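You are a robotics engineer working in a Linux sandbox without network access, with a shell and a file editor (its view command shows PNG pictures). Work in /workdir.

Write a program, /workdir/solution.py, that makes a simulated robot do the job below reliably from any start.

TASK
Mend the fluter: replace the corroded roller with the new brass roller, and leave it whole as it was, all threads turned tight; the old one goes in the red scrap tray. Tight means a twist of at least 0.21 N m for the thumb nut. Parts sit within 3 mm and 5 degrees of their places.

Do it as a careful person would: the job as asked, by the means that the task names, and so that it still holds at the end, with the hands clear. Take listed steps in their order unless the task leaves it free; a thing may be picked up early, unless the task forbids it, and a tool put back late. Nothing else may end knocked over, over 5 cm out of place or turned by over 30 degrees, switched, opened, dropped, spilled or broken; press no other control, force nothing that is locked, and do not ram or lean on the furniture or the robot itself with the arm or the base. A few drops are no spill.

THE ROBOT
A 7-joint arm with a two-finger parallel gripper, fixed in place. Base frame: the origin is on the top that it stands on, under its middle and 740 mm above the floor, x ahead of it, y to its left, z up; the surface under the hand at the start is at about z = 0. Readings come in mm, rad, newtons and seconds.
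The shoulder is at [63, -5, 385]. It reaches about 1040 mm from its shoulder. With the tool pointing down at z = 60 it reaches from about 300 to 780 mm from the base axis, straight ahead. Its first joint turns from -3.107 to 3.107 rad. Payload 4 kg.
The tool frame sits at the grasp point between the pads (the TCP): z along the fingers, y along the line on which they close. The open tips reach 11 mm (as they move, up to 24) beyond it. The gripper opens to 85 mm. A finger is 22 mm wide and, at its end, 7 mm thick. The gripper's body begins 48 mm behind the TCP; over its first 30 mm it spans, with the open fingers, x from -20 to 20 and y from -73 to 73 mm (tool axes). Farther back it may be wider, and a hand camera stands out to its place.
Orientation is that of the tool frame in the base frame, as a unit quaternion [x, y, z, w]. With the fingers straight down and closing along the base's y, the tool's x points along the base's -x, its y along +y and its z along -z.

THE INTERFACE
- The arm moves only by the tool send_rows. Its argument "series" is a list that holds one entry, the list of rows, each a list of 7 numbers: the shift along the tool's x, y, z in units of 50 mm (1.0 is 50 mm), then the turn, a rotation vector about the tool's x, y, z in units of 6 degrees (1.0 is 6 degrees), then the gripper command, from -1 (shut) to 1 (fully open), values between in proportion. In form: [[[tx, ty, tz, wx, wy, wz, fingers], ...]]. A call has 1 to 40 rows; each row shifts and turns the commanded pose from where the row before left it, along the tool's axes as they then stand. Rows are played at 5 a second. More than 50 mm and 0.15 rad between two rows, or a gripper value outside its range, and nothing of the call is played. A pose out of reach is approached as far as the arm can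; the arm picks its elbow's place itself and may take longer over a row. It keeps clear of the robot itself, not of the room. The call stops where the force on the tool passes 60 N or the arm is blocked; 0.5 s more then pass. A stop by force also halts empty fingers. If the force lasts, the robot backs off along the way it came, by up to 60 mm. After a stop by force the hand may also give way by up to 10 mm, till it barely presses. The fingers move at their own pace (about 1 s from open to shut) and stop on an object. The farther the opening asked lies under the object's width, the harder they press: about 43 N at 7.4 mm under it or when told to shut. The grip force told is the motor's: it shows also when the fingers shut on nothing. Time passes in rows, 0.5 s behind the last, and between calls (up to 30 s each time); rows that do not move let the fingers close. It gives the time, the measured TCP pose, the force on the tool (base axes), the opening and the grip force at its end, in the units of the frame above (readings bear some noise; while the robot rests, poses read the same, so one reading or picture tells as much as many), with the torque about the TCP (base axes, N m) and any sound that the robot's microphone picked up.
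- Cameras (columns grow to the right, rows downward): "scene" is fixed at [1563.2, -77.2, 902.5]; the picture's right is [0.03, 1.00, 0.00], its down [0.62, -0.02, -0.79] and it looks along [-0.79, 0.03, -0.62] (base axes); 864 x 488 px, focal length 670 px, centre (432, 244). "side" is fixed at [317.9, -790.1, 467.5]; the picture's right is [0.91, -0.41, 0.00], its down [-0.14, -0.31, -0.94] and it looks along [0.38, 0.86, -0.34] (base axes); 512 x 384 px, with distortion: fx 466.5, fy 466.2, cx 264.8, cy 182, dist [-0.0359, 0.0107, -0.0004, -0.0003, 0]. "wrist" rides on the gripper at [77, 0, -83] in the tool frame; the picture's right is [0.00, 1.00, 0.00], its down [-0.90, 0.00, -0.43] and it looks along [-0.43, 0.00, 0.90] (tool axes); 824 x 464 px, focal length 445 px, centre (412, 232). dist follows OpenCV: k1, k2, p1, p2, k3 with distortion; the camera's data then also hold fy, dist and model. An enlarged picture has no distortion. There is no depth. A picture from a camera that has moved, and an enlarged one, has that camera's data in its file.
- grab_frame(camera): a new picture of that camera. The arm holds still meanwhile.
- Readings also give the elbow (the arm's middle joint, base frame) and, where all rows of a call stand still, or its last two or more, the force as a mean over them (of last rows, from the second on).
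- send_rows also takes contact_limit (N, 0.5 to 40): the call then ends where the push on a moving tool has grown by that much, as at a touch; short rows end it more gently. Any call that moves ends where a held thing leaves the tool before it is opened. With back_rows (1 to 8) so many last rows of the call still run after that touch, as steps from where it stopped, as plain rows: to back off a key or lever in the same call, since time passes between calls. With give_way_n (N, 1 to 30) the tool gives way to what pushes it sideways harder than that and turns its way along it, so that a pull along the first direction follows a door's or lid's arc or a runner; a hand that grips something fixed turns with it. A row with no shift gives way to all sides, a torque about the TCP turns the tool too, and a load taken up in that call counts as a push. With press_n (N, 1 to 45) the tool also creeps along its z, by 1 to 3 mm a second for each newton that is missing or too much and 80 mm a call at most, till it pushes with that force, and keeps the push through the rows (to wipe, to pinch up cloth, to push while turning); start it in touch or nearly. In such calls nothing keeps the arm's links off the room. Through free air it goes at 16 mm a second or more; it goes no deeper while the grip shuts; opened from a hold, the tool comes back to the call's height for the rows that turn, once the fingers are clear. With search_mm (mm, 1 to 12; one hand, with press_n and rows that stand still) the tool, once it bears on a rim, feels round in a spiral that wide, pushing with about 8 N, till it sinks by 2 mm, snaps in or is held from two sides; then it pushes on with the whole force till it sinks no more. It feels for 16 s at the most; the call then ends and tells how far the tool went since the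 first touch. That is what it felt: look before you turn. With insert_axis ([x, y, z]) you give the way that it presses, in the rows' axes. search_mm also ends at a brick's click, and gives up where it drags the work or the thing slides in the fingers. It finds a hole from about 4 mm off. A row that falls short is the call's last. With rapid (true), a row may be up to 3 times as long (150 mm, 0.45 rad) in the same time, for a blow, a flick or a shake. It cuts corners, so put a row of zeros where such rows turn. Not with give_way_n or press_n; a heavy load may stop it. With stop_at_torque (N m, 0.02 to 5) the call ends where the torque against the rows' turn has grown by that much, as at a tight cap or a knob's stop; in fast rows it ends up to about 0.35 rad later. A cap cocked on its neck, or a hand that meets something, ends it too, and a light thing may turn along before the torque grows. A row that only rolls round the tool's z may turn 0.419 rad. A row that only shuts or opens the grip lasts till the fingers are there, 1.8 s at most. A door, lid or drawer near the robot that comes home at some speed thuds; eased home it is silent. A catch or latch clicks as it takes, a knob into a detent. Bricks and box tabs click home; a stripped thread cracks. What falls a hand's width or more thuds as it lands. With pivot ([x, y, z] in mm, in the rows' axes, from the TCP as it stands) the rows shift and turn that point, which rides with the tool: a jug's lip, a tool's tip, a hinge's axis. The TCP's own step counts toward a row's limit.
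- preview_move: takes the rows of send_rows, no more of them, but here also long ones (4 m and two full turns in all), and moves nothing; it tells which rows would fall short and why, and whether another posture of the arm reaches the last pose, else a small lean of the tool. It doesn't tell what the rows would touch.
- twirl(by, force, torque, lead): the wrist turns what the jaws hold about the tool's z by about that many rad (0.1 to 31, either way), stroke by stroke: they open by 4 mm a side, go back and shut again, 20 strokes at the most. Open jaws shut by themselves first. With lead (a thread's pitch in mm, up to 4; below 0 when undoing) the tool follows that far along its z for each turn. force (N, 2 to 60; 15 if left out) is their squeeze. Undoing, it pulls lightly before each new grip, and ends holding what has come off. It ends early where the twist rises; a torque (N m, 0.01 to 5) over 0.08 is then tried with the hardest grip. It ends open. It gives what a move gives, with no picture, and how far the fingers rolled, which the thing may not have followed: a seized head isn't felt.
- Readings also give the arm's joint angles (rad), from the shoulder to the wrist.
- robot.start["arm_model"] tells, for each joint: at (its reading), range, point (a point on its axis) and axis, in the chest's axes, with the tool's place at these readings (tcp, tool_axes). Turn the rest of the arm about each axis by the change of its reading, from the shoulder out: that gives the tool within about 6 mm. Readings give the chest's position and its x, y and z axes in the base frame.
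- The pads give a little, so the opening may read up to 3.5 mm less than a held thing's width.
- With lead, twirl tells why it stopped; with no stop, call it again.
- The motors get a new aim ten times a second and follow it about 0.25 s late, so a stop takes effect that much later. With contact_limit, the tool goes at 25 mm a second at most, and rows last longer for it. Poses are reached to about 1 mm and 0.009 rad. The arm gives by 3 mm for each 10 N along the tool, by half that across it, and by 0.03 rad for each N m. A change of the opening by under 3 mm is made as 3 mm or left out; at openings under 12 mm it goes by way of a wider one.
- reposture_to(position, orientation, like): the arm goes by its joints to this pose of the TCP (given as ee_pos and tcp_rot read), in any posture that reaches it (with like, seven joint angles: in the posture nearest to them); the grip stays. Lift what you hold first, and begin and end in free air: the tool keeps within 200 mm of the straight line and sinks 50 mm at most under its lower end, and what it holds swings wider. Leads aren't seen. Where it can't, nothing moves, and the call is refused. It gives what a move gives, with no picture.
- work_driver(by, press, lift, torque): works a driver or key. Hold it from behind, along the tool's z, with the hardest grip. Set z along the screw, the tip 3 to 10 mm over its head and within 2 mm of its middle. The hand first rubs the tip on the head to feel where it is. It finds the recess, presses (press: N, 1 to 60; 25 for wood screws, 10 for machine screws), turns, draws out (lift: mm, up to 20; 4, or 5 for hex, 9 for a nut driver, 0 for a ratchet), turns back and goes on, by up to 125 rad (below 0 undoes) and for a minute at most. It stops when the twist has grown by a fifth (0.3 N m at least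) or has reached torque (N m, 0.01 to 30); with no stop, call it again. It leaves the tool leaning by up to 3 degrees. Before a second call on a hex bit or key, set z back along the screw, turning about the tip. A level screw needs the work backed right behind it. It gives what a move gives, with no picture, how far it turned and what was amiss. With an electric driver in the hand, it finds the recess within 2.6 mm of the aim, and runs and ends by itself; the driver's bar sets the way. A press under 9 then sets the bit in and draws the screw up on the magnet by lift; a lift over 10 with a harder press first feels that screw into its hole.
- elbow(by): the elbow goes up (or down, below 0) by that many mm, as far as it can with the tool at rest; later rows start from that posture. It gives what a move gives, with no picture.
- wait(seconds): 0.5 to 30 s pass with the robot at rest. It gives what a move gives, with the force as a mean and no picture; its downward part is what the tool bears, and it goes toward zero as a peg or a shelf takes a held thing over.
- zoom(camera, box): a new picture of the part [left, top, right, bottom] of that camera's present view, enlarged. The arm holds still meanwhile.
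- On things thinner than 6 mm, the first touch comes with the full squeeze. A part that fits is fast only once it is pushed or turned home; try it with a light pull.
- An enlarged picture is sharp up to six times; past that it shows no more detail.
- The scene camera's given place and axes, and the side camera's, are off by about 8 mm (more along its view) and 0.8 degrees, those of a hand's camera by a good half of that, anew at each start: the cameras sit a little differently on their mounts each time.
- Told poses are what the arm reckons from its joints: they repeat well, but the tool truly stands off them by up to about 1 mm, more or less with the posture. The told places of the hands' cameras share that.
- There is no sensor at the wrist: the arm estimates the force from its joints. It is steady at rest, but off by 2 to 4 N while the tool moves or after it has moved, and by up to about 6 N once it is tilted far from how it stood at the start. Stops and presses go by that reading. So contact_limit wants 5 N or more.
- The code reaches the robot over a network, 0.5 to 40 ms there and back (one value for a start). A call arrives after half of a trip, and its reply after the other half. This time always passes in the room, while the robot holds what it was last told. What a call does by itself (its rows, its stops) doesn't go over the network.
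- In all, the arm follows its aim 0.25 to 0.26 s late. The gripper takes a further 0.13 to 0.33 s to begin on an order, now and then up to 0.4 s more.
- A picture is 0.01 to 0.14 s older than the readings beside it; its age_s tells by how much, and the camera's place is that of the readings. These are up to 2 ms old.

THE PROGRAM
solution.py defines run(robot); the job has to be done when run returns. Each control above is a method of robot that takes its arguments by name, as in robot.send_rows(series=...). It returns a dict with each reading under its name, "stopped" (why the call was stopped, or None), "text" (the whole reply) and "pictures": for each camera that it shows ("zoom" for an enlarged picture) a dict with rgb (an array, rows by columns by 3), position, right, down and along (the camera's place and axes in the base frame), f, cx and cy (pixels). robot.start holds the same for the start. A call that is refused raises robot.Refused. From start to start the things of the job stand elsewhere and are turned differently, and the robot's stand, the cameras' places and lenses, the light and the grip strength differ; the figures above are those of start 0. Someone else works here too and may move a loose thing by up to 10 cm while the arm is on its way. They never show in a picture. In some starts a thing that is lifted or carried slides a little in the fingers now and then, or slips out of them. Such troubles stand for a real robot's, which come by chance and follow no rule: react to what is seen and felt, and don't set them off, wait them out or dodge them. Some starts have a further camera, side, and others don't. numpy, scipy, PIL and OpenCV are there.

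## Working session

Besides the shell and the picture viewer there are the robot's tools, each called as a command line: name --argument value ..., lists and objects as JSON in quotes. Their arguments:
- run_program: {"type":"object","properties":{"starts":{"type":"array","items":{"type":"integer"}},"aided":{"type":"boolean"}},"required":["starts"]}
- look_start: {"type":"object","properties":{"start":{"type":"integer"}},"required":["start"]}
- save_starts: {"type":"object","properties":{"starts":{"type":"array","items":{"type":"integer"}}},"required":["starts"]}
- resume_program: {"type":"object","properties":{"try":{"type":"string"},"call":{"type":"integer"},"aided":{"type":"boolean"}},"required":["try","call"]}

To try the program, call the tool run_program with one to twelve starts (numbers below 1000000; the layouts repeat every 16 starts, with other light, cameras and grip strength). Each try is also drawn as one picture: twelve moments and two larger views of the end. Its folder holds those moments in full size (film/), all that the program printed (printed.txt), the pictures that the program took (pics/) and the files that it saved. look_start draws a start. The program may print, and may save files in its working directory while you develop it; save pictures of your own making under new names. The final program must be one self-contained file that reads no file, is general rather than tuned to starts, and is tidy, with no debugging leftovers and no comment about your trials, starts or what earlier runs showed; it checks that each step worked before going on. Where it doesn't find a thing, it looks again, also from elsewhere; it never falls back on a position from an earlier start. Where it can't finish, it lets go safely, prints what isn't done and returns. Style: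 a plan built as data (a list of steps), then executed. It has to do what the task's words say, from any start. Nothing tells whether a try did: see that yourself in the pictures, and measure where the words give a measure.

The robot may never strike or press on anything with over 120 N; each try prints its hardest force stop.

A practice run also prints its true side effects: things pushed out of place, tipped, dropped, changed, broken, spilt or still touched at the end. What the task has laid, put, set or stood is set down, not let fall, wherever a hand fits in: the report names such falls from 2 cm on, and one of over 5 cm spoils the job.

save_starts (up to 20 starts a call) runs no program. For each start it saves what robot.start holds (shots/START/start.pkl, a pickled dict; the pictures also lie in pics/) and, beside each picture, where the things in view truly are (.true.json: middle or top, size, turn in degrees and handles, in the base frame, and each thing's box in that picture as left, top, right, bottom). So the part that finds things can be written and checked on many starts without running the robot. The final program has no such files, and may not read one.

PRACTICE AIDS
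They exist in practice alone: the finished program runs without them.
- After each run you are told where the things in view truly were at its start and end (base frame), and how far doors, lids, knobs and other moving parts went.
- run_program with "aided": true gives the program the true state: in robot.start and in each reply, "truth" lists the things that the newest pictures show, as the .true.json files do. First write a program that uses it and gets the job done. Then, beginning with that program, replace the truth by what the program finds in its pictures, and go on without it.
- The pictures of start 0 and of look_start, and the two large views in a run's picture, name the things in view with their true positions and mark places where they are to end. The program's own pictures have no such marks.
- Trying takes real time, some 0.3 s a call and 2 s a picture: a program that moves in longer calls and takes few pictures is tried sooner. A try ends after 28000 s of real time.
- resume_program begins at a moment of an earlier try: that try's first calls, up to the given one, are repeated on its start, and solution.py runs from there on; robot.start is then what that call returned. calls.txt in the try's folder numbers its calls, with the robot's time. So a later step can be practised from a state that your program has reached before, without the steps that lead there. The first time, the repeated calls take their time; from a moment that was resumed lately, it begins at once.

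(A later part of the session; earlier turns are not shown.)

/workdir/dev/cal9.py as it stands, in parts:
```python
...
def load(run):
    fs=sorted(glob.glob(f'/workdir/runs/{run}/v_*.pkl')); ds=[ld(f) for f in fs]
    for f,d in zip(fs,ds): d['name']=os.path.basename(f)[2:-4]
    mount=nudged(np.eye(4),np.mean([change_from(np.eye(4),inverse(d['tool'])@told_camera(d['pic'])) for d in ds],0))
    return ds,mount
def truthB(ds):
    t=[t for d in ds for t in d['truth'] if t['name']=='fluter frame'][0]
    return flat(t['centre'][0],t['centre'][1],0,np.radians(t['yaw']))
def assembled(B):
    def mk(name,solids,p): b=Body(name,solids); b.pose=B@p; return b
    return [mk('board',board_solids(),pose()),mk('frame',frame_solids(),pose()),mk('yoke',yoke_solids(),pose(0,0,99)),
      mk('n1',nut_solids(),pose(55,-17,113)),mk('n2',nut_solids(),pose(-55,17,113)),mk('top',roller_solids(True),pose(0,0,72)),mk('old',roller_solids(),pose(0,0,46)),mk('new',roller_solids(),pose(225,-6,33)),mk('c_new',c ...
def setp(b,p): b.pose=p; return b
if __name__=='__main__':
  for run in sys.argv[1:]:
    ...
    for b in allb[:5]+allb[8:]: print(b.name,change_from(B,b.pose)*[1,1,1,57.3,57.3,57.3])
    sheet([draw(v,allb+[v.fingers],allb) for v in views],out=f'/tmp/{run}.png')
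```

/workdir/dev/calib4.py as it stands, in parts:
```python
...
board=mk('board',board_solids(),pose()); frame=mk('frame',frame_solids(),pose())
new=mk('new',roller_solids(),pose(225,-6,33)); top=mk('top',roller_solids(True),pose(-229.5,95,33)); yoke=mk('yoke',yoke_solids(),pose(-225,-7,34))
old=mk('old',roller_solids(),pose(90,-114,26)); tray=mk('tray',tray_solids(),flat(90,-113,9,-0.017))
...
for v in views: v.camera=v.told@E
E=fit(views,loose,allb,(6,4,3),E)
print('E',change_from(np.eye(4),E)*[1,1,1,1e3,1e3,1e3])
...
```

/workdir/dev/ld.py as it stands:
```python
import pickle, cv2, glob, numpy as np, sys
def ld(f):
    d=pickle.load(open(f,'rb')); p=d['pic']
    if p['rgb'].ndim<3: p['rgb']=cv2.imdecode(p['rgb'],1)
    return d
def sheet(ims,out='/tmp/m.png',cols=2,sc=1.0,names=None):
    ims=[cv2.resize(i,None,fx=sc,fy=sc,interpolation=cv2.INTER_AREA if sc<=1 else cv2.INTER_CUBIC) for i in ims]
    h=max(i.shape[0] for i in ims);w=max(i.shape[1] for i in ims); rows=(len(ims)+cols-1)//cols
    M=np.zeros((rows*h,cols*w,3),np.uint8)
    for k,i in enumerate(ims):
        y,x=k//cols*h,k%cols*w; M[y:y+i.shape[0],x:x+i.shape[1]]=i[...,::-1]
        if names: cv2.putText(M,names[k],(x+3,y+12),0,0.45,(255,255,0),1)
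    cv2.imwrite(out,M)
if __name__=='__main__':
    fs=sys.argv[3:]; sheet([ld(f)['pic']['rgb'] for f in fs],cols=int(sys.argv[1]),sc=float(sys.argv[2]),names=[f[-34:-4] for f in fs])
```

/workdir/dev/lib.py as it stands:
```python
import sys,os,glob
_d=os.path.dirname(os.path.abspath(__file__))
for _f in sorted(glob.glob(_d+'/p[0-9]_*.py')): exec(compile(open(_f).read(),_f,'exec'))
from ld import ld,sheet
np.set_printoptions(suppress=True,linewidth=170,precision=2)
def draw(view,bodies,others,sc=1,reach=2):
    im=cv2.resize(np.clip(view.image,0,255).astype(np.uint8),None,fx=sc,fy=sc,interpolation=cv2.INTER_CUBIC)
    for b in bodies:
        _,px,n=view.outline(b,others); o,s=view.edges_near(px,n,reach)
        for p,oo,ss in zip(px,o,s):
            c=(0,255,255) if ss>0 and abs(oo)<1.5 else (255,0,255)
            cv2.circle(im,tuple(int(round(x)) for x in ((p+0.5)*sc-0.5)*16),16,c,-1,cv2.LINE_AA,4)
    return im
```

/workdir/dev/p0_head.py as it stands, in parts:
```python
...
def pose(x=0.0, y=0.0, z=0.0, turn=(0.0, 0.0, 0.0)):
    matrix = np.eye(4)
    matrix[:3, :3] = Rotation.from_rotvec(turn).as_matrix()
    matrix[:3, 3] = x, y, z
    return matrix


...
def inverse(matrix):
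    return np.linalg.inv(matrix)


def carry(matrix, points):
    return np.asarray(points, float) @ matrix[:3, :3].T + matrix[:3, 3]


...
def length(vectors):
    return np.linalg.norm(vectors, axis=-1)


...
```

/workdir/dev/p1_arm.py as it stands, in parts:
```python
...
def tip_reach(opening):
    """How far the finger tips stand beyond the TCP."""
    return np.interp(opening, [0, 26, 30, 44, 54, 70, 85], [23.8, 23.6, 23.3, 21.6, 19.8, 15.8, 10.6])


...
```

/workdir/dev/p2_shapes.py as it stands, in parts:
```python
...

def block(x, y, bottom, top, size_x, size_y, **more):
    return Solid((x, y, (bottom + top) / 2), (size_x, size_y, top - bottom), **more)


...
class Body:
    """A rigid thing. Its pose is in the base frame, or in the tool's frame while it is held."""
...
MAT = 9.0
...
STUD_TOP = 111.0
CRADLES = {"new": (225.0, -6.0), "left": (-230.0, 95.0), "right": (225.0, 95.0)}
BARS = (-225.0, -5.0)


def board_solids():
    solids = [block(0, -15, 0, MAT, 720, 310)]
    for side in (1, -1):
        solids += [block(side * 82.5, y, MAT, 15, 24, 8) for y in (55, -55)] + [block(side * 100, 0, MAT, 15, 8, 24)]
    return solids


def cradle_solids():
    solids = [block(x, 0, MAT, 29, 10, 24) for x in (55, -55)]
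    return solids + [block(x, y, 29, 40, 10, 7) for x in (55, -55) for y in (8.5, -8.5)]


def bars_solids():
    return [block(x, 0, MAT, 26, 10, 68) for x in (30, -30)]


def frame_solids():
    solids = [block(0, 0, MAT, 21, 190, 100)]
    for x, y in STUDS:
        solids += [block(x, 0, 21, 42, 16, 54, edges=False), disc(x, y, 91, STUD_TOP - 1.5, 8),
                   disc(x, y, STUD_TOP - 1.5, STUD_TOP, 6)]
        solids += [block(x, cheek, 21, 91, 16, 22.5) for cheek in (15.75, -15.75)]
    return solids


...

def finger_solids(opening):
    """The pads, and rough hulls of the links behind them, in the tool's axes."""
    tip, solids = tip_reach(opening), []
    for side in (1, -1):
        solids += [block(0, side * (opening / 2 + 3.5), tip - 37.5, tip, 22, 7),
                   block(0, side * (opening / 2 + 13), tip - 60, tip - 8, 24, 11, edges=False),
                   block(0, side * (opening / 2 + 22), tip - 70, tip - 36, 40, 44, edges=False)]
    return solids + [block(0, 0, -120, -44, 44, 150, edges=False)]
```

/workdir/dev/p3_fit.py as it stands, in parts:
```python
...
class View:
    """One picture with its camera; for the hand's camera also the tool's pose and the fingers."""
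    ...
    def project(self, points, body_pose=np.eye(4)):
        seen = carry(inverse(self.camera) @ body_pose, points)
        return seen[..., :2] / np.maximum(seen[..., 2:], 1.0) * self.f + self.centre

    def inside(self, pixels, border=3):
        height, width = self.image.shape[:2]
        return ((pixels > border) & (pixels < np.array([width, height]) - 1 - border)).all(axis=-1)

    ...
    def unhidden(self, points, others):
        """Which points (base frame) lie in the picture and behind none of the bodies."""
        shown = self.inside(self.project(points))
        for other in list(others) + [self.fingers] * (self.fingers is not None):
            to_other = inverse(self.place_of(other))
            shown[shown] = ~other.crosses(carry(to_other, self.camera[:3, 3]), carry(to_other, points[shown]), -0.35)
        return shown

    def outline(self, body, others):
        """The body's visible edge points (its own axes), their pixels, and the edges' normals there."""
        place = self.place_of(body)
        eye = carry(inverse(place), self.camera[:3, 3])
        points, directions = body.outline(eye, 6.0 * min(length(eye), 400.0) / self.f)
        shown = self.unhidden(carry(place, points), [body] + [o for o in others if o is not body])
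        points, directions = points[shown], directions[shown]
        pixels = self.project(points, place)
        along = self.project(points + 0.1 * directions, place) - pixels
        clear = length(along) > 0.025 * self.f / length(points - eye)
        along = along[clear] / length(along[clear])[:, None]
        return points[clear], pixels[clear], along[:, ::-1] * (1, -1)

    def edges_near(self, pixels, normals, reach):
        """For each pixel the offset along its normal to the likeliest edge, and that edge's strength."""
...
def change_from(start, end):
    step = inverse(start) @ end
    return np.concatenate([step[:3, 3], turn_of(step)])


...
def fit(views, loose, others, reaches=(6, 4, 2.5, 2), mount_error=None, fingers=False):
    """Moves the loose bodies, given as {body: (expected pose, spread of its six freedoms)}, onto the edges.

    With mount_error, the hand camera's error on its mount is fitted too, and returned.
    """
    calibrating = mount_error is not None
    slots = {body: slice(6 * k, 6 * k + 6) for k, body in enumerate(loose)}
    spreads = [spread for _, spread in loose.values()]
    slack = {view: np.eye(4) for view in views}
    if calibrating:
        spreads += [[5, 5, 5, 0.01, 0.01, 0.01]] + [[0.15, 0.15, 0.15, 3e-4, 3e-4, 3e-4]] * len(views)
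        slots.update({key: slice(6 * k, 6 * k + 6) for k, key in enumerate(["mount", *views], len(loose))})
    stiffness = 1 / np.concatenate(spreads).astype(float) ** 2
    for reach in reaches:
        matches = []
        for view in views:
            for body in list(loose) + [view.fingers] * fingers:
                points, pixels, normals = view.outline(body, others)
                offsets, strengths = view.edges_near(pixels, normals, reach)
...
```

View /tmp/009_start10.png

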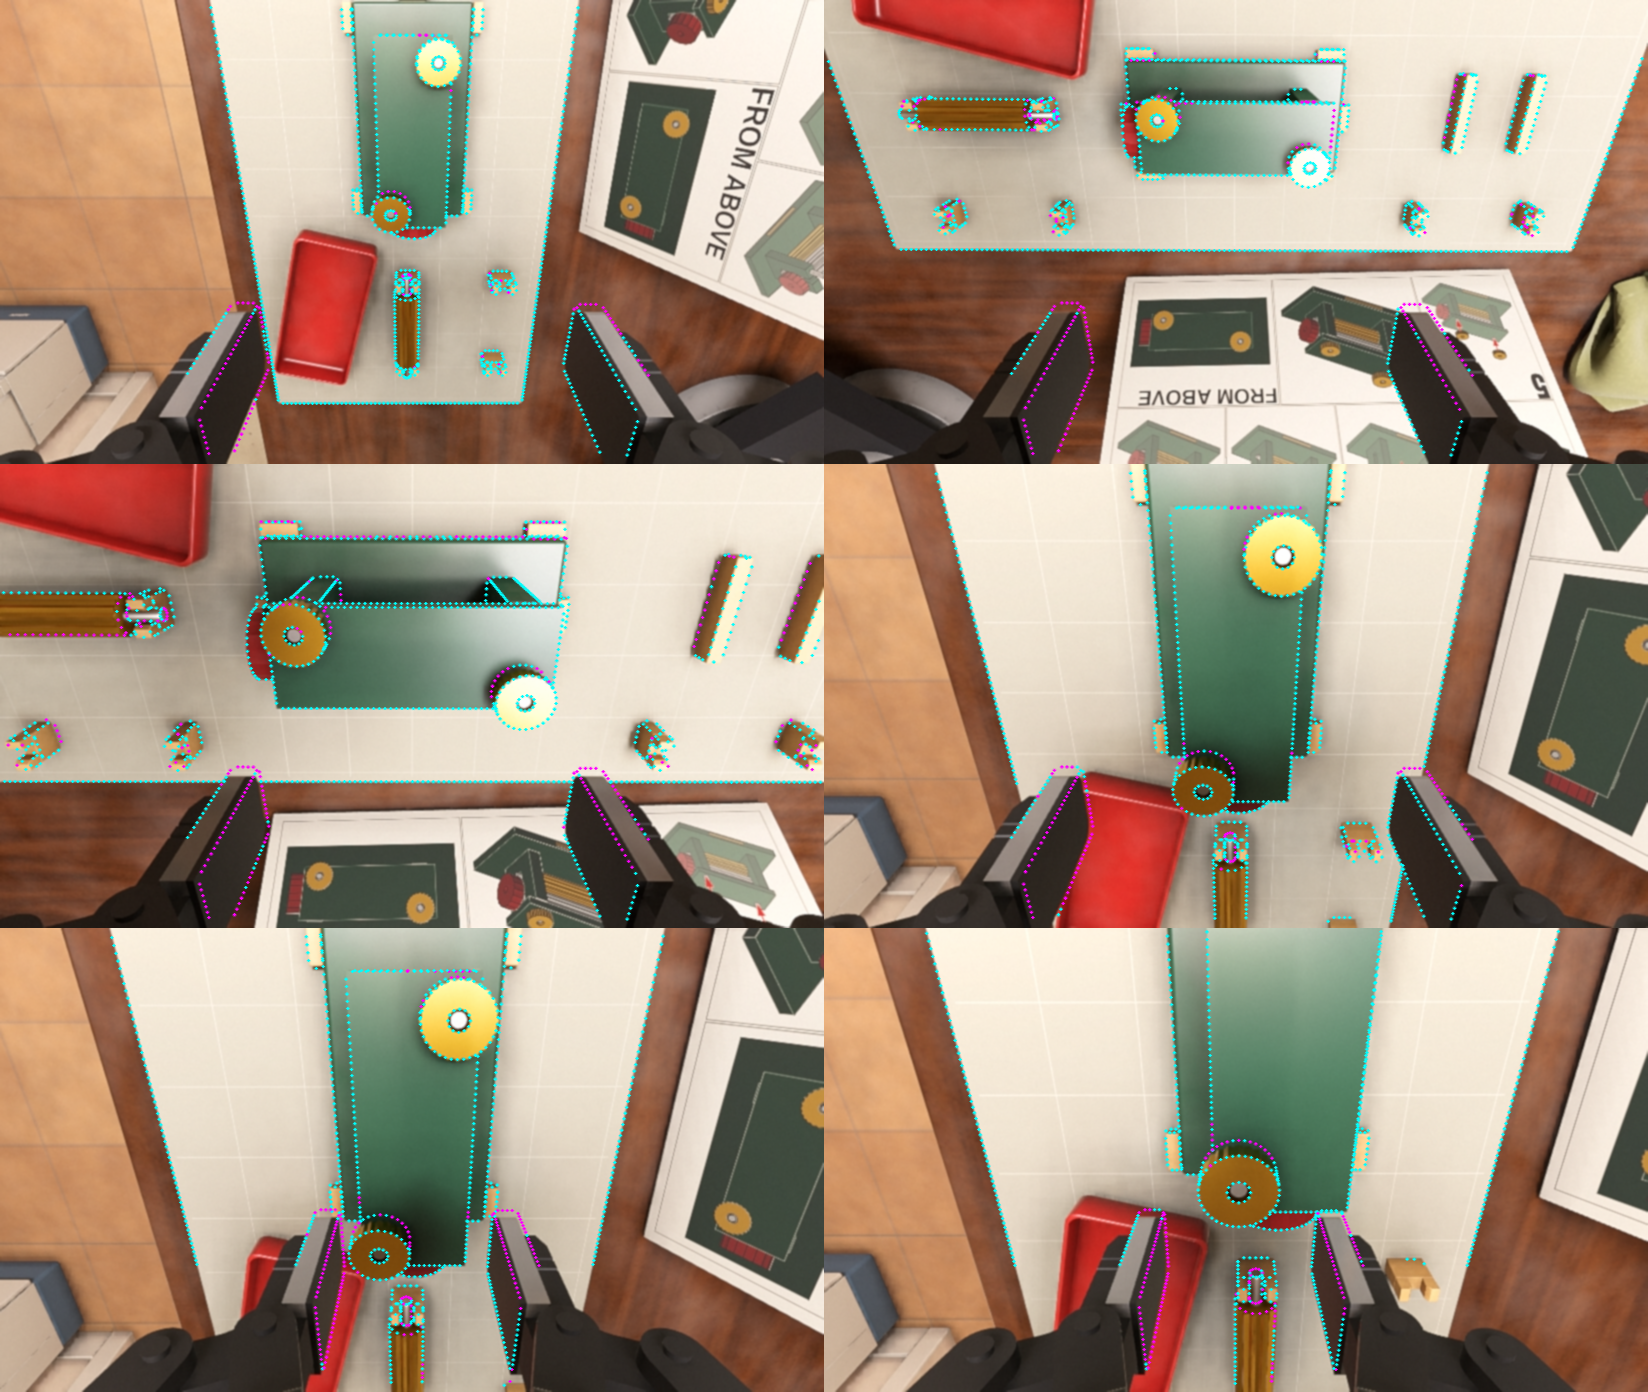

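```bash
cd /workdir/dev; python3 - <<'E'
from lib import *
ims=[]
for f,box in [('009_start10/v_02_survey',(100,280,300,464)),('009_start10/v_05_survey',(220,260,420,444)),('009_start11/v_02_survey',(100,280,300,464)),('009_start11/v_05_survey',(220,260,420,444))]:
    d=ld(f'/workdir/runs/{f}.pkl'); im=d['pic']['rgb'][box[1]:box[3],box[0]:box[2]]
    im=(255*(im/255.)**0.5).astype(np.uint8)
    ims.append(im); print(d['width'])
sheet(ims,sc=4)
E
```

```text
85.2
44.5
85.3
44.1
```

View /tmp/m.png

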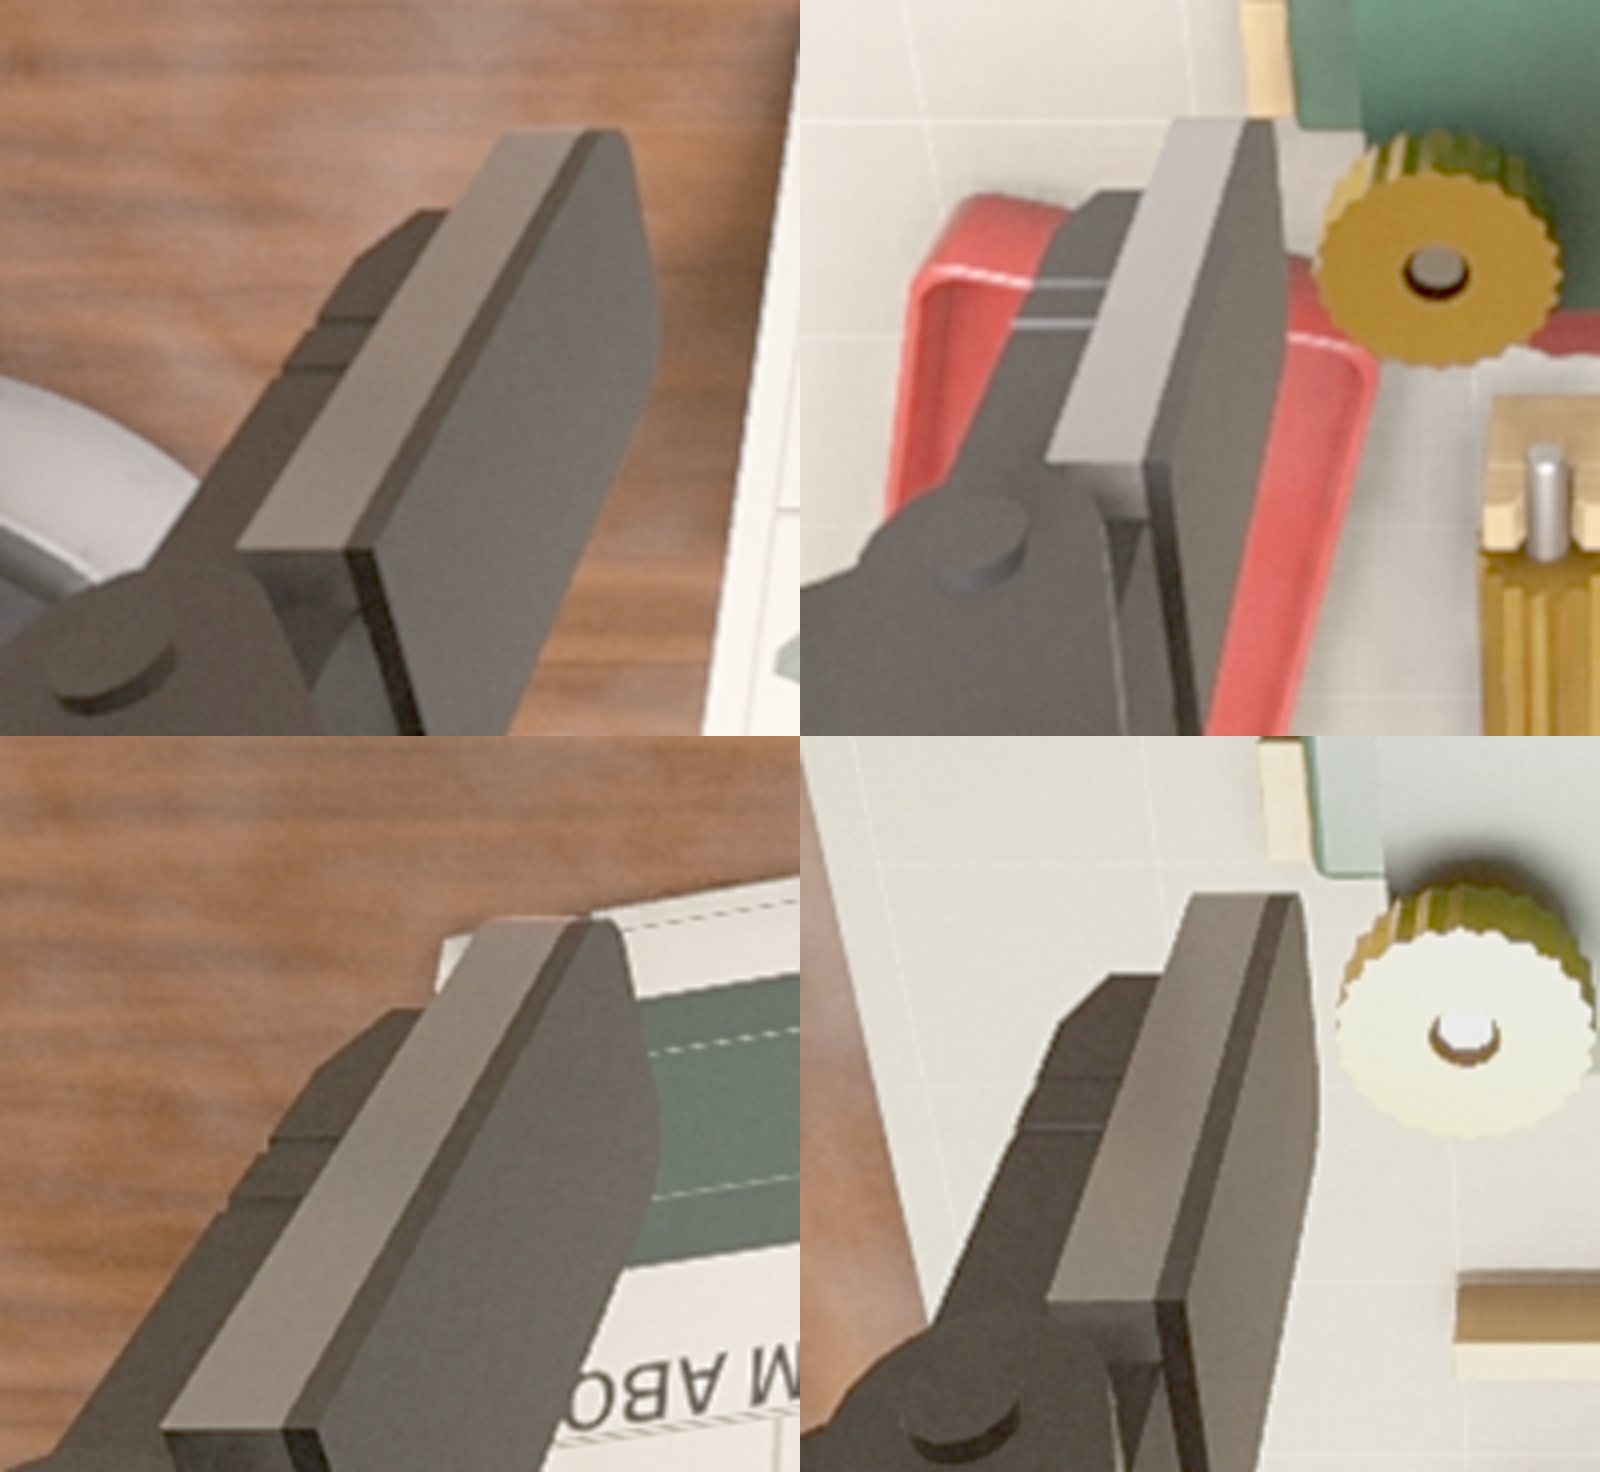

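```bash
cd /workdir/dev; python3 - <<'E'
s=open('p2_shapes.py').read()
s=s.replace('''def block(x, y, bottom''','''class Line:
    """A single straight edge that hides nothing."""

    edges = hole = True

    def __init__(self, start, end):
        self.start, self.way = np.array(start, float), np.subtract(end, start, dtype=float)

    def outline(self, eye, spacing):
        count = max(1, int(length(self.way) / spacing))
        shares = (np.arange(count) + 0.5) / count
        return self.start + np.outer(shares, self.way), np.tile(self.way / length(self.way), (count, 1))


def block(x, y, bottom''')
a=s.index('def finger_solids')
s=s[:a]+'''FP = dict(far=-11.0, inner=0.0, tip=0.0, round=1.3, outer=7.3, back=37.5)
def finger_solids(opening):
    """The edges of the pads, and rough hulls of the pads and the links behind them, in the tool's axes."""
    tip, solids = tip_reach(opening) + FP["tip"], []
    for side in (1, -1):
        inner, outer = side * (opening / 2 + FP["inner"]), side * (opening / 2 + FP["outer"])
        r = FP["round"]
        solids += [Line((FP["far"], inner, tip - 36), (FP["far"], inner, tip - 6)), Line((-5, inner, tip), (5, inner, tip)),
                   Line((11 - r, inner + side, tip - r), (11 - r, outer - side, tip - r)),
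                   Line((11, outer, tip - 36), (11, outer, tip - 5)),
                   Line((11, inner + 2 * side, tip - FP["back"]), (11, outer - side, tip - FP["back"])),
                   block(0, side * (opening / 2 + 3.5), tip - 38, tip + 0.5, 23, 8.5, edges=False),
                   block(0, side * (opening / 2 + 13), tip - 60, tip - 8, 18, 11, edges=False),
                   block(0, side * (opening / 2 + 24), tip - 70, tip - 38, 40, 44, edges=False)]
    return solids + [block(0, 0, -120, -44, 44, 150, edges=False)]
'''
s=s.replace('CRADLES = {"new": (225.0, -6.0), "left": (-230.0, 95.0), "right": (225.0, 95.0)}\nBARS = (-225.0, -5.0)','CRADLES = {"new": (225.0, -5.0), "left": (-235.0, 95.0), "right": (225.0, 95.0)}\nBARS = (-235.0, -5.0)')
a=s.index('def board_solids'); b=s.index('def frame_solids')
s=s[:a]+'''def board_solids():
    solids = [block(0, -15, 0, MAT, 720, 310)]
    for side in (1, -1):
        solids += [block(side * 82.5, y, MAT, 15, 24, 8) for y in (55, -55)]
        solids += [block(side * 100, 0, MAT, 15, 8, 24), block(BARS[0] + side * 30, BARS[1], MAT, 26, 10, 68)]
        for x, y in CRADLES.values():
            solids.append(block(x + side * 55, y, MAT, 29, 10, 24))
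            solids += [block(x + side * 55, y + prong, 29, 40, 10, 7) for prong in (8.5, -8.5)]
    return solids


'''+s[b:]
open('p2_shapes.py','w').write(s)
s=open('p3_fit.py').read()
s=s.replace('''        shown = self.unhidden(carry(place, points), [body] + [o for o in others if o is not body])
''','''        shown = self.inside(self.project(points, place)) if body is self.fingers else \\
            self.unhidden(carry(place, points), [body] + [o for o in others if o is not body])
''')
s=s.replace("[[0.15, 0.15, 0.15, 3e-4, 3e-4, 3e-4]]","[[0.3, 0.3, 0.3, 1e-3, 1e-3, 1e-3]]")
open('p3_fit.py','w').write(s)
s=open('cal9.py').read()
s=s[:s.index('if __name__')].replace(",mk('c_new',cradle_solids(),pose(225,-6)),mk('c_left',cradle_solids(),pose(-230,95)),mk('c_right',cradle_solids(),pose(228,95)),mk('bars',bars_solids(),pose(-230,-5))","").replace("225,-6,33","225,-5,33")
open('cal9.py','w').write(s)
E
cat > cal10.py <<'E'
from cal9 import *
import lib
for run in ['009_start0','009_start10','009_start11']:
    ds,mount=load(run); B=truthB(ds); allb=assembled(B)
    views=[View(d['pic'],mount,d['width']) for d in ds[:6]]
    loose={b:(b.pose.copy(),[2,2,.1,1e-4,1e-4,.01]) for b in allb[:5]}
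    E=fit(views,loose,allb,(16,12,8,6,4,3,2.5,2),np.eye(4))
    print('E',change_from(np.eye(4),E)*[1,1,1,1e3,1e3,1e3])
    E=fit(views,loose,allb,(6,4,3,2.5,2),E,True)
    print('E',change_from(np.eye(4),E)*[1,1,1,1e3,1e3,1e3])
    for b in allb[:5]: print(b.name,change_from(B,b.pose)*[1,1,1,57.3,57.3,57.3])
    for v in (views[1],views[4]):
        out=[]
        for s in v.fingers.solids:
            if isinstance(s,Line):
                keep=v.fingers.solids; v.fingers.solids=[s]
                _,px,n=v.outline(v.fingers,[]); v.fingers.solids=keep
                o,st=v.edges_near(px,n,4); out.append(np.median((o[:,None]*n)[st>0],0) if (st>0).any() else [np.nan]*2)
        print(np.array(out).T)
    # free camera per picture
    X=[];Y=[]
    for d in ds:
        v=View(d['pic'],mount,d['width']); v.camera=v.told@E
        if d['name'][3:].startswith(('grip','held','over')): continue
        b=Body('b',board_solids()); b.pose=allb[0].pose.copy()
        fit([v],{b:(b.pose.copy(),[2,2,2,.01,.01,.01])},allb[1:2],(4,3,2))
        cam=allb[0].pose@inverse(b.pose)@v.camera
        Y.append(change_from(v.camera,cam)); X.append(change_from(v.told,d['tool']@mount))
    X=np.array(X)*[1,1,1,1e3,1e3,1e3];Y=np.array(Y)*[1,1,1,1e3,1e3,1e3]
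    print('std',Y.std(0),'mean',Y.mean(0),'slope',[round(np.polyfit(X[:,k],Y[:,k],1)[0],2) for k in range(6)])
    sheet([draw(v,allb+[v.fingers],allb) for v in views],out=f'/tmp/{run}.png')
E
python3 cal10.py
```

```text
E [-4.16  0.81  1.83 -2.84  3.76  3.42]
E [-4.67  0.7   2.02 -3.01  3.28  6.51]
board [ 0.13  0.48 -0.14 -0.    0.   -0.18]
frame [ 1.84  0.38  0.03  0.    0.   -0.16]
yoke [ 0.59  0.41 99.05  0.   -0.   -0.08]
n1 [ 55.46 -16.85 113.02  -0.     0.     0.  ]
n2 [-55.15  17.71 113.02   0.    -0.     0.  ]
[[ 1.95  2.05  0.    0.16  0.01 -1.79 -1.14 -0.    0.08 -0.  ]
 [-0.96  0.44  0.22 -0.12  0.85 -0.71  0.21 -0.11  0.05 -0.12]]
[[ 1.42  1.25 -0.   -0.53 -0.   -1.1  -0.7  -0.01  1.4  -0.01]
 [-0.39  0.13 -0.09  0.25 -0.41 -0.2   0.06 -0.94  0.48 -1.02]]
std [0.56 0.8  0.5  1.42 1.65 1.29] mean [ 0.07  0.23 -0.07  0.2  -0.79  0.3 ] slope [np.float64(-0.29), np.float64(0.13), np.float64(0.01), np.float64(-0.17), np.float64(0.54), np.float64(-0.14)]
E [-1.08  0.57 -7.57  3.3   2.51 -2.02]
E [-0.59  0.07 -7.68  2.8   1.85 -1.8 ]
board [ 0.06 -0.4  -0.1  -0.   -0.   -0.  ]
frame [-0.24 -0.46  0.01  0.   -0.   -0.01]
yoke [ 0.02 -0.29 99.08  0.   -0.   -0.  ]
n1 [ 55.13 -17.34 113.01  -0.     0.    -0.  ]
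n2 [-55.29  16.81 112.99   0.    -0.    -0.  ]
[[ 1.8   1.18  0.   -0.14  0.   -1.74 -1.67 -0.   -0.01 -0.  ]
 [-0.77  0.22 -0.04  0.1  -0.26 -0.72  0.29  0.43 -0.01  0.39]]
[[ 0.61  0.24  0.   -1.54  0.   -0.95 -0.65  0.    1.25  0.  ]
 [-0.14  0.02 -0.87  0.61 -0.61 -0.2   0.05 -0.67  0.47 -0.72]]
std [0.56 0.84 0.49 2.64 1.48 1.01] mean [-0.49  0.52 -0.08  1.75  0.93  0.46] slope [np.float64(-0.33), np.float64(-1.16), np.float64(1.02), np.float64(0.4), np.float64(0.28), np.float64(0.53)]
E [ -2.71  -1.21   4.71  -0.43 -11.53   6.69]
E [ -2.84  -1.94   3.97  -1.38 -11.97   8.89]
board [-0.13  0.21 -0.07 -0.    0.   -0.01]
frame [-0.21  0.09  0.04  0.    0.    0.03]
yoke [ 0.34  0.1  99.04  0.    0.    0.05]
n1 [ 55.38 -16.95 113.02  -0.     0.     0.  ]
n2 [-55.25  17.23 113.01   0.     0.     0.  ]
[[ 1.8   1.64  0.    0.02  0.   -1.75 -1.5  -0.01  0.08 -0.  ]
 [-0.86  0.35  0.68 -0.01  0.01 -0.7   0.3  -0.97  0.05 -0.06]]
[[ 1.12  0.73 -0.   -1.12 -0.   -1.   -0.68 -0.    1.42 -0.  ]
 [-0.3   0.07 -0.43  0.51 -1.18 -0.19  0.06 -0.47  0.51 -1.02]]
std [0.81 0.75 0.58 1.57 2.01 0.66] mean [ 0.14  0.74  0.22  0.79 -1.12 -0.46] slope [np.float64(2.65), np.float64(-0.44), np.float64(-0.71), np.float64(-0.31), np.float64(0.67), np.float64(0.08)]
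```

```bash
cd /workdir/dev; sed -i 's/inner=0.0, tip=0.0, round=1.3, outer=7.3/inner=-0.35, tip=0.0, round=1.3, outer=7.45/' p2_shapes.py
python3 - <<'E'
s=open('calib4.py').read()
s=s.replace("pose(225,-6,33)","pose(225,-5,33)").replace("pose(-229.5,95,33)","pose(-233,95,33)")
s=s.replace("E=fit(views,loose,allb,(6,4,3),E)","E=fit(views[0::2],loose,allb,(6,4,3),E,True)\nfor v in views: v.camera=v.told@E\nE=fit(views,loose,allb,(6,4,3),E,True)")
open('calib4.py','w').write(s)
E
grep -n "truly\|top roller\|yoke\|corroded\|new brass" ../runs/008_start4/printed.txt | tail -20; time python3 calib4.py
```

```text
13:green yoke [([471.0, 320.0, 132.0], 90.0, 0)]
18:green yoke [([477.0, 95.0, 23.0], 90.0, 0)]
21:skip yoke_rest2
28:top roller [([471.0, 330.0, 148.0], 90.0, 12)]
33:top roller [([375.0, 100.0, 33.0], 90.0, 13)]
40:corroded roller [([471.0, 320.0, 149.0], 90.0, 13)]
47:corroded roller [([584.0, 410.0, 26.0], 90.0, 11)]
E [-2.81  4.72  0.72 -1.15 -5.85  7.43]
board [ 0.36  0.95 -0.13  0.    0.    0.07]
frame [ 0.57  0.99  0.16 -0.    0.   -0.03]
new [222.43  -3.66  32.98  -0.    -0.     0.04]
top [-243.15   96.48   32.96   -0.      0.     -0.1 ]
yoke [-224.71   -5.91   34.13    0.     -0.     -0.27]
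old [  90.81 -113.98   26.06   -0.     -0.      0.67]
tray [  89.72 -109.82    9.02    0.      0.     -0.61]
n1 [ -59.23 -109.83   22.99    0.     -0.      0.  ]
n2 [-130.3  -110.36   23.      0.     -0.      0.  ]
board [ -0.1 -14.1] z [1.1 8.8] size [718.6 310.1] 2444
board [82.9 55.7] z [10.1 16. ] size [23.4  7.7] 229
board [ 83.1 -53.8] z [ 9.7 16.3] size [24.   7.5] 236
board [100.6   1.1] z [ 7.6 16.3] size [ 6.7 23.6] 218
board [-203.8   -4.1] z [10.5 25.8] size [ 9.6 69.5] 217
board [281.6  -4.2] z [ 8.4 28.3] size [10.3 23. ] 82
board [281.5   3.8] z [28.  38.3] size [10.3  5.9] 95
board [281.5 -12.7] z [29.5 38.4] size [9.7 9.1] 66
board [-178.2   95.6] z [ 8.7 27.9] size [ 9.9 23.8] 48
board [-178.6  104.5] z [28.  40.2] size [10.7  6.5] 72
board [-178.9   87.5] z [27.8 39.7] size [11.5  7.6] 66
board [281.6  96.1] z [ 8.3 27.5] size [10.  23.7] 99
board [281.7 104.2] z [27.1 38.5] size [9.9 7.1] 78
board [281.6  87.6] z [28.2 38.9] size [9.6 7.1] 82
board [-82.6  55.7] z [ 9.4 15.9] size [24.4  7.6] 332
board [-83.  -54.2] z [ 7.6 15.5] size [23.7  7.9] 238
board [-99.8   0.7] z [ 9.5 15.5] size [ 7.8 23.6] 155
board [-264.1   -4.3] z [10.1 25.2] size [ 9.7 69.2] 150
board [169.1  -4. ] z [ 9.1 28.6] size [ 9.8 22.7] 169
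board [168.9   5. ] z [28.9 39.5] size [10.   5.3] 129
board [170.1 -12.4] z [29.  40.6] size [9.2 7.2] 135
board [-289.5   95.8] z [11.1 28.6] size [ 9.3 24.5] 66
board [-290.4  103.9] z [28.3 39.7] size [11.2  6.9] 46
board [-290.5   87.3] z [28.5 40.3] size [9.9 7. ] 64
board [169.1  96.2] z [ 9.6 29.8] size [10.1 23.8] 213
board [168.9 104.4] z [28.  39.6] size [9.9 7.2] 82
board [168.7  87.9] z [29.4 39.2] size [9.8 7.7] 90
frame [0.3 0.9] z [ 8.4 21.2] size [190.2  99.9] 2218
frame [ 55.8 -16.2] z [ 90.6 109.4] size [7.9 7.9] 324
frame [ 56.  -16.1] z [111.4 111.3] size [6.2 6.2] 240
frame [55.6 17.3] z [23.3 89.8] size [15.8 23. ] 918
frame [ 55.6 -15.1] z [23.9 89.6] size [16.  23.3] 880
frame [-54.8  18. ] z [ 90.8 109.9] size [8. 8.] 266
frame [-54.8  18. ] z [111.3 111.4] size [6. 6.] 181
frame [-54.6  17.3] z [23.6 90. ] size [15.5 23.2] 866
frame [-54.8 -15.3] z [24.5 89.7] size [16.  23.2] 808
new [-0.7 -0.1] z [-13.4  11.9] size [93.3 25.3] 847
new [-56.2   0.1] z [-3.4  3.5] size [20.3  6.9] 156
new [56.9 -0.6] z [-4.8  4.7] size [20.7  9.5] 120
top [ 0.2 -0. ] z [-12.5  13.1] size [91.7 25.6] 712
top [-56.   -0.2] z [-4.4  4.1] size [20.   8.4] 64
top [57.8  0.1] z [-4.8  2.5] size [24.5  7.4] 81
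top [79.4 -0.3] z [-19.1  20.1] size [14.4 39.2] 448
yoke [ 0.5 -0.1] z [-8.8  0.3] size [144.2  53.9] 1196
yoke [ 55.  -16.9] z [-8.   0.1] size [8.9 8.9] 120
yoke [-54.8  16.7] z [-8.  0.] size [9.8 9.8] 79
old [0.5 0. ] z [-11.7  13.6] size [90.7 25.3] 779
old [-55.6   1.4] z [-4.6  2.4] size [22.4  7. ] 247
old [55.8  0.3] z [-4.3  3.9] size [20.7  8.1] 124
tray [-1.3 39.1] z [ 0.7 26.7] size [172.6   1.8] 1953
tray [  0.4 -40.3] z [ 0.1 25.2] size [172.7   5.3] 834
tray [89.  -1.5] z [ 1.9 26.4] size [ 2.3 78.8] 529
tray [-88.   -0.5] z [ 6.5 25. ] size [ 2.  77.6] 806
n1 [-0.3 -0.3] z [-14.7  -0.4] size [29.4 29.4] 376
n1 [-0.3 -0.4] z [-14.   -0.2] size [7.9 7.9] 132
n2 [0.8 0.2] z [-13.1   0.4] size [29.1 29.1] 307
n2 [0.8 0.4] z [-14.    0.7] size [7.5 7.5] 84
real	0m16.142s
user	0m18.905s
sys	0m0.080s
```

View /tmp/m.png

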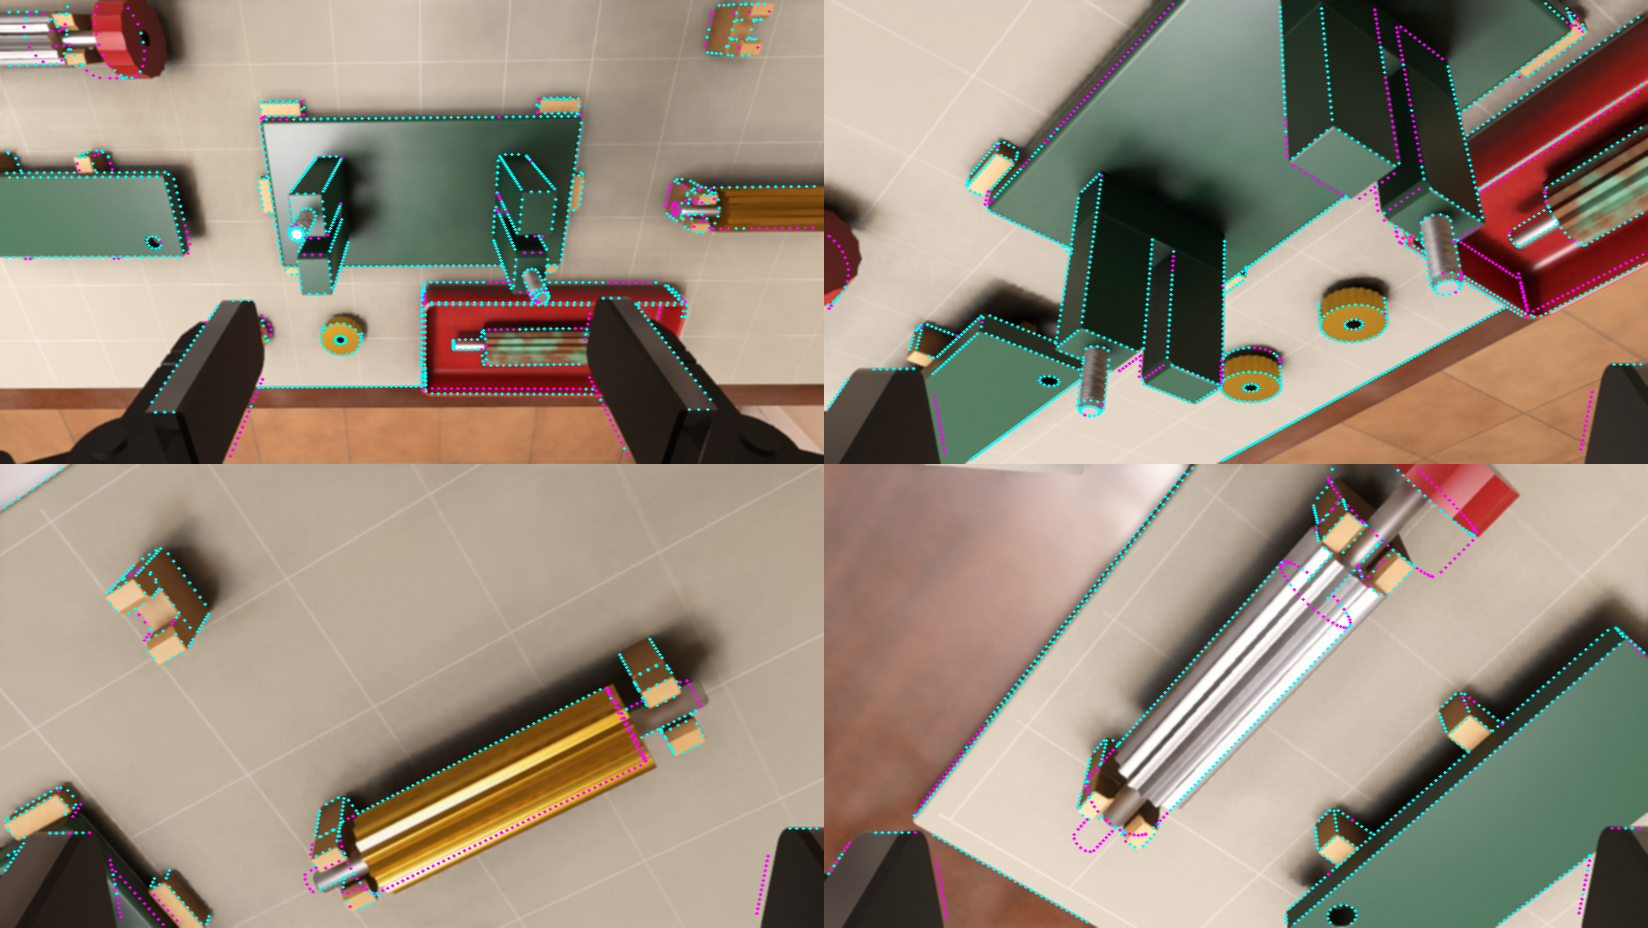

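```bash
cd /workdir/dev; python3 - <<'E'
from calib4 import *
print([d['width'] for d in ds])
ims=[draw(views[i],[views[i].fingers],allb,sc=2)[500:,200:1448] for i in (0,4,14)]
sheet([(255*(i/255.)**0.6).astype(np.uint8) for i in ims],cols=1)
E
```

```text
E [-2.81  4.72  0.72 -1.15 -5.85  7.43]
board [ 0.36  0.95 -0.13  0.    0.    0.07]
frame [ 0.57  0.99  0.16 -0.    0.   -0.03]
new [222.43  -3.66  32.98  -0.    -0.     0.04]
top [-243.15   96.48   32.96   -0.      0.     -0.1 ]
yoke [-224.71   -5.91   34.13    0.     -0.     -0.27]
old [  90.81 -113.98   26.06   -0.     -0.      0.67]
tray [  89.72 -109.82    9.02    0.      0.     -0.61]
n1 [ -59.23 -109.83   22.99    0.     -0.      0.  ]
n2 [-130.3  -110.36   23.      0.     -0.      0.  ]
[85.2, 85.2, 85.2, 85.2, 85.2, 85.2, 85.2, 85.2, 85.2, 85.2, 85.2, 85.2, 85.2, 85.2, 85.2, 85.2, 85.2, 85.2, 85.2, 85.2, 84.8, 84.8, 84.8, 84.8, 85.2]
```

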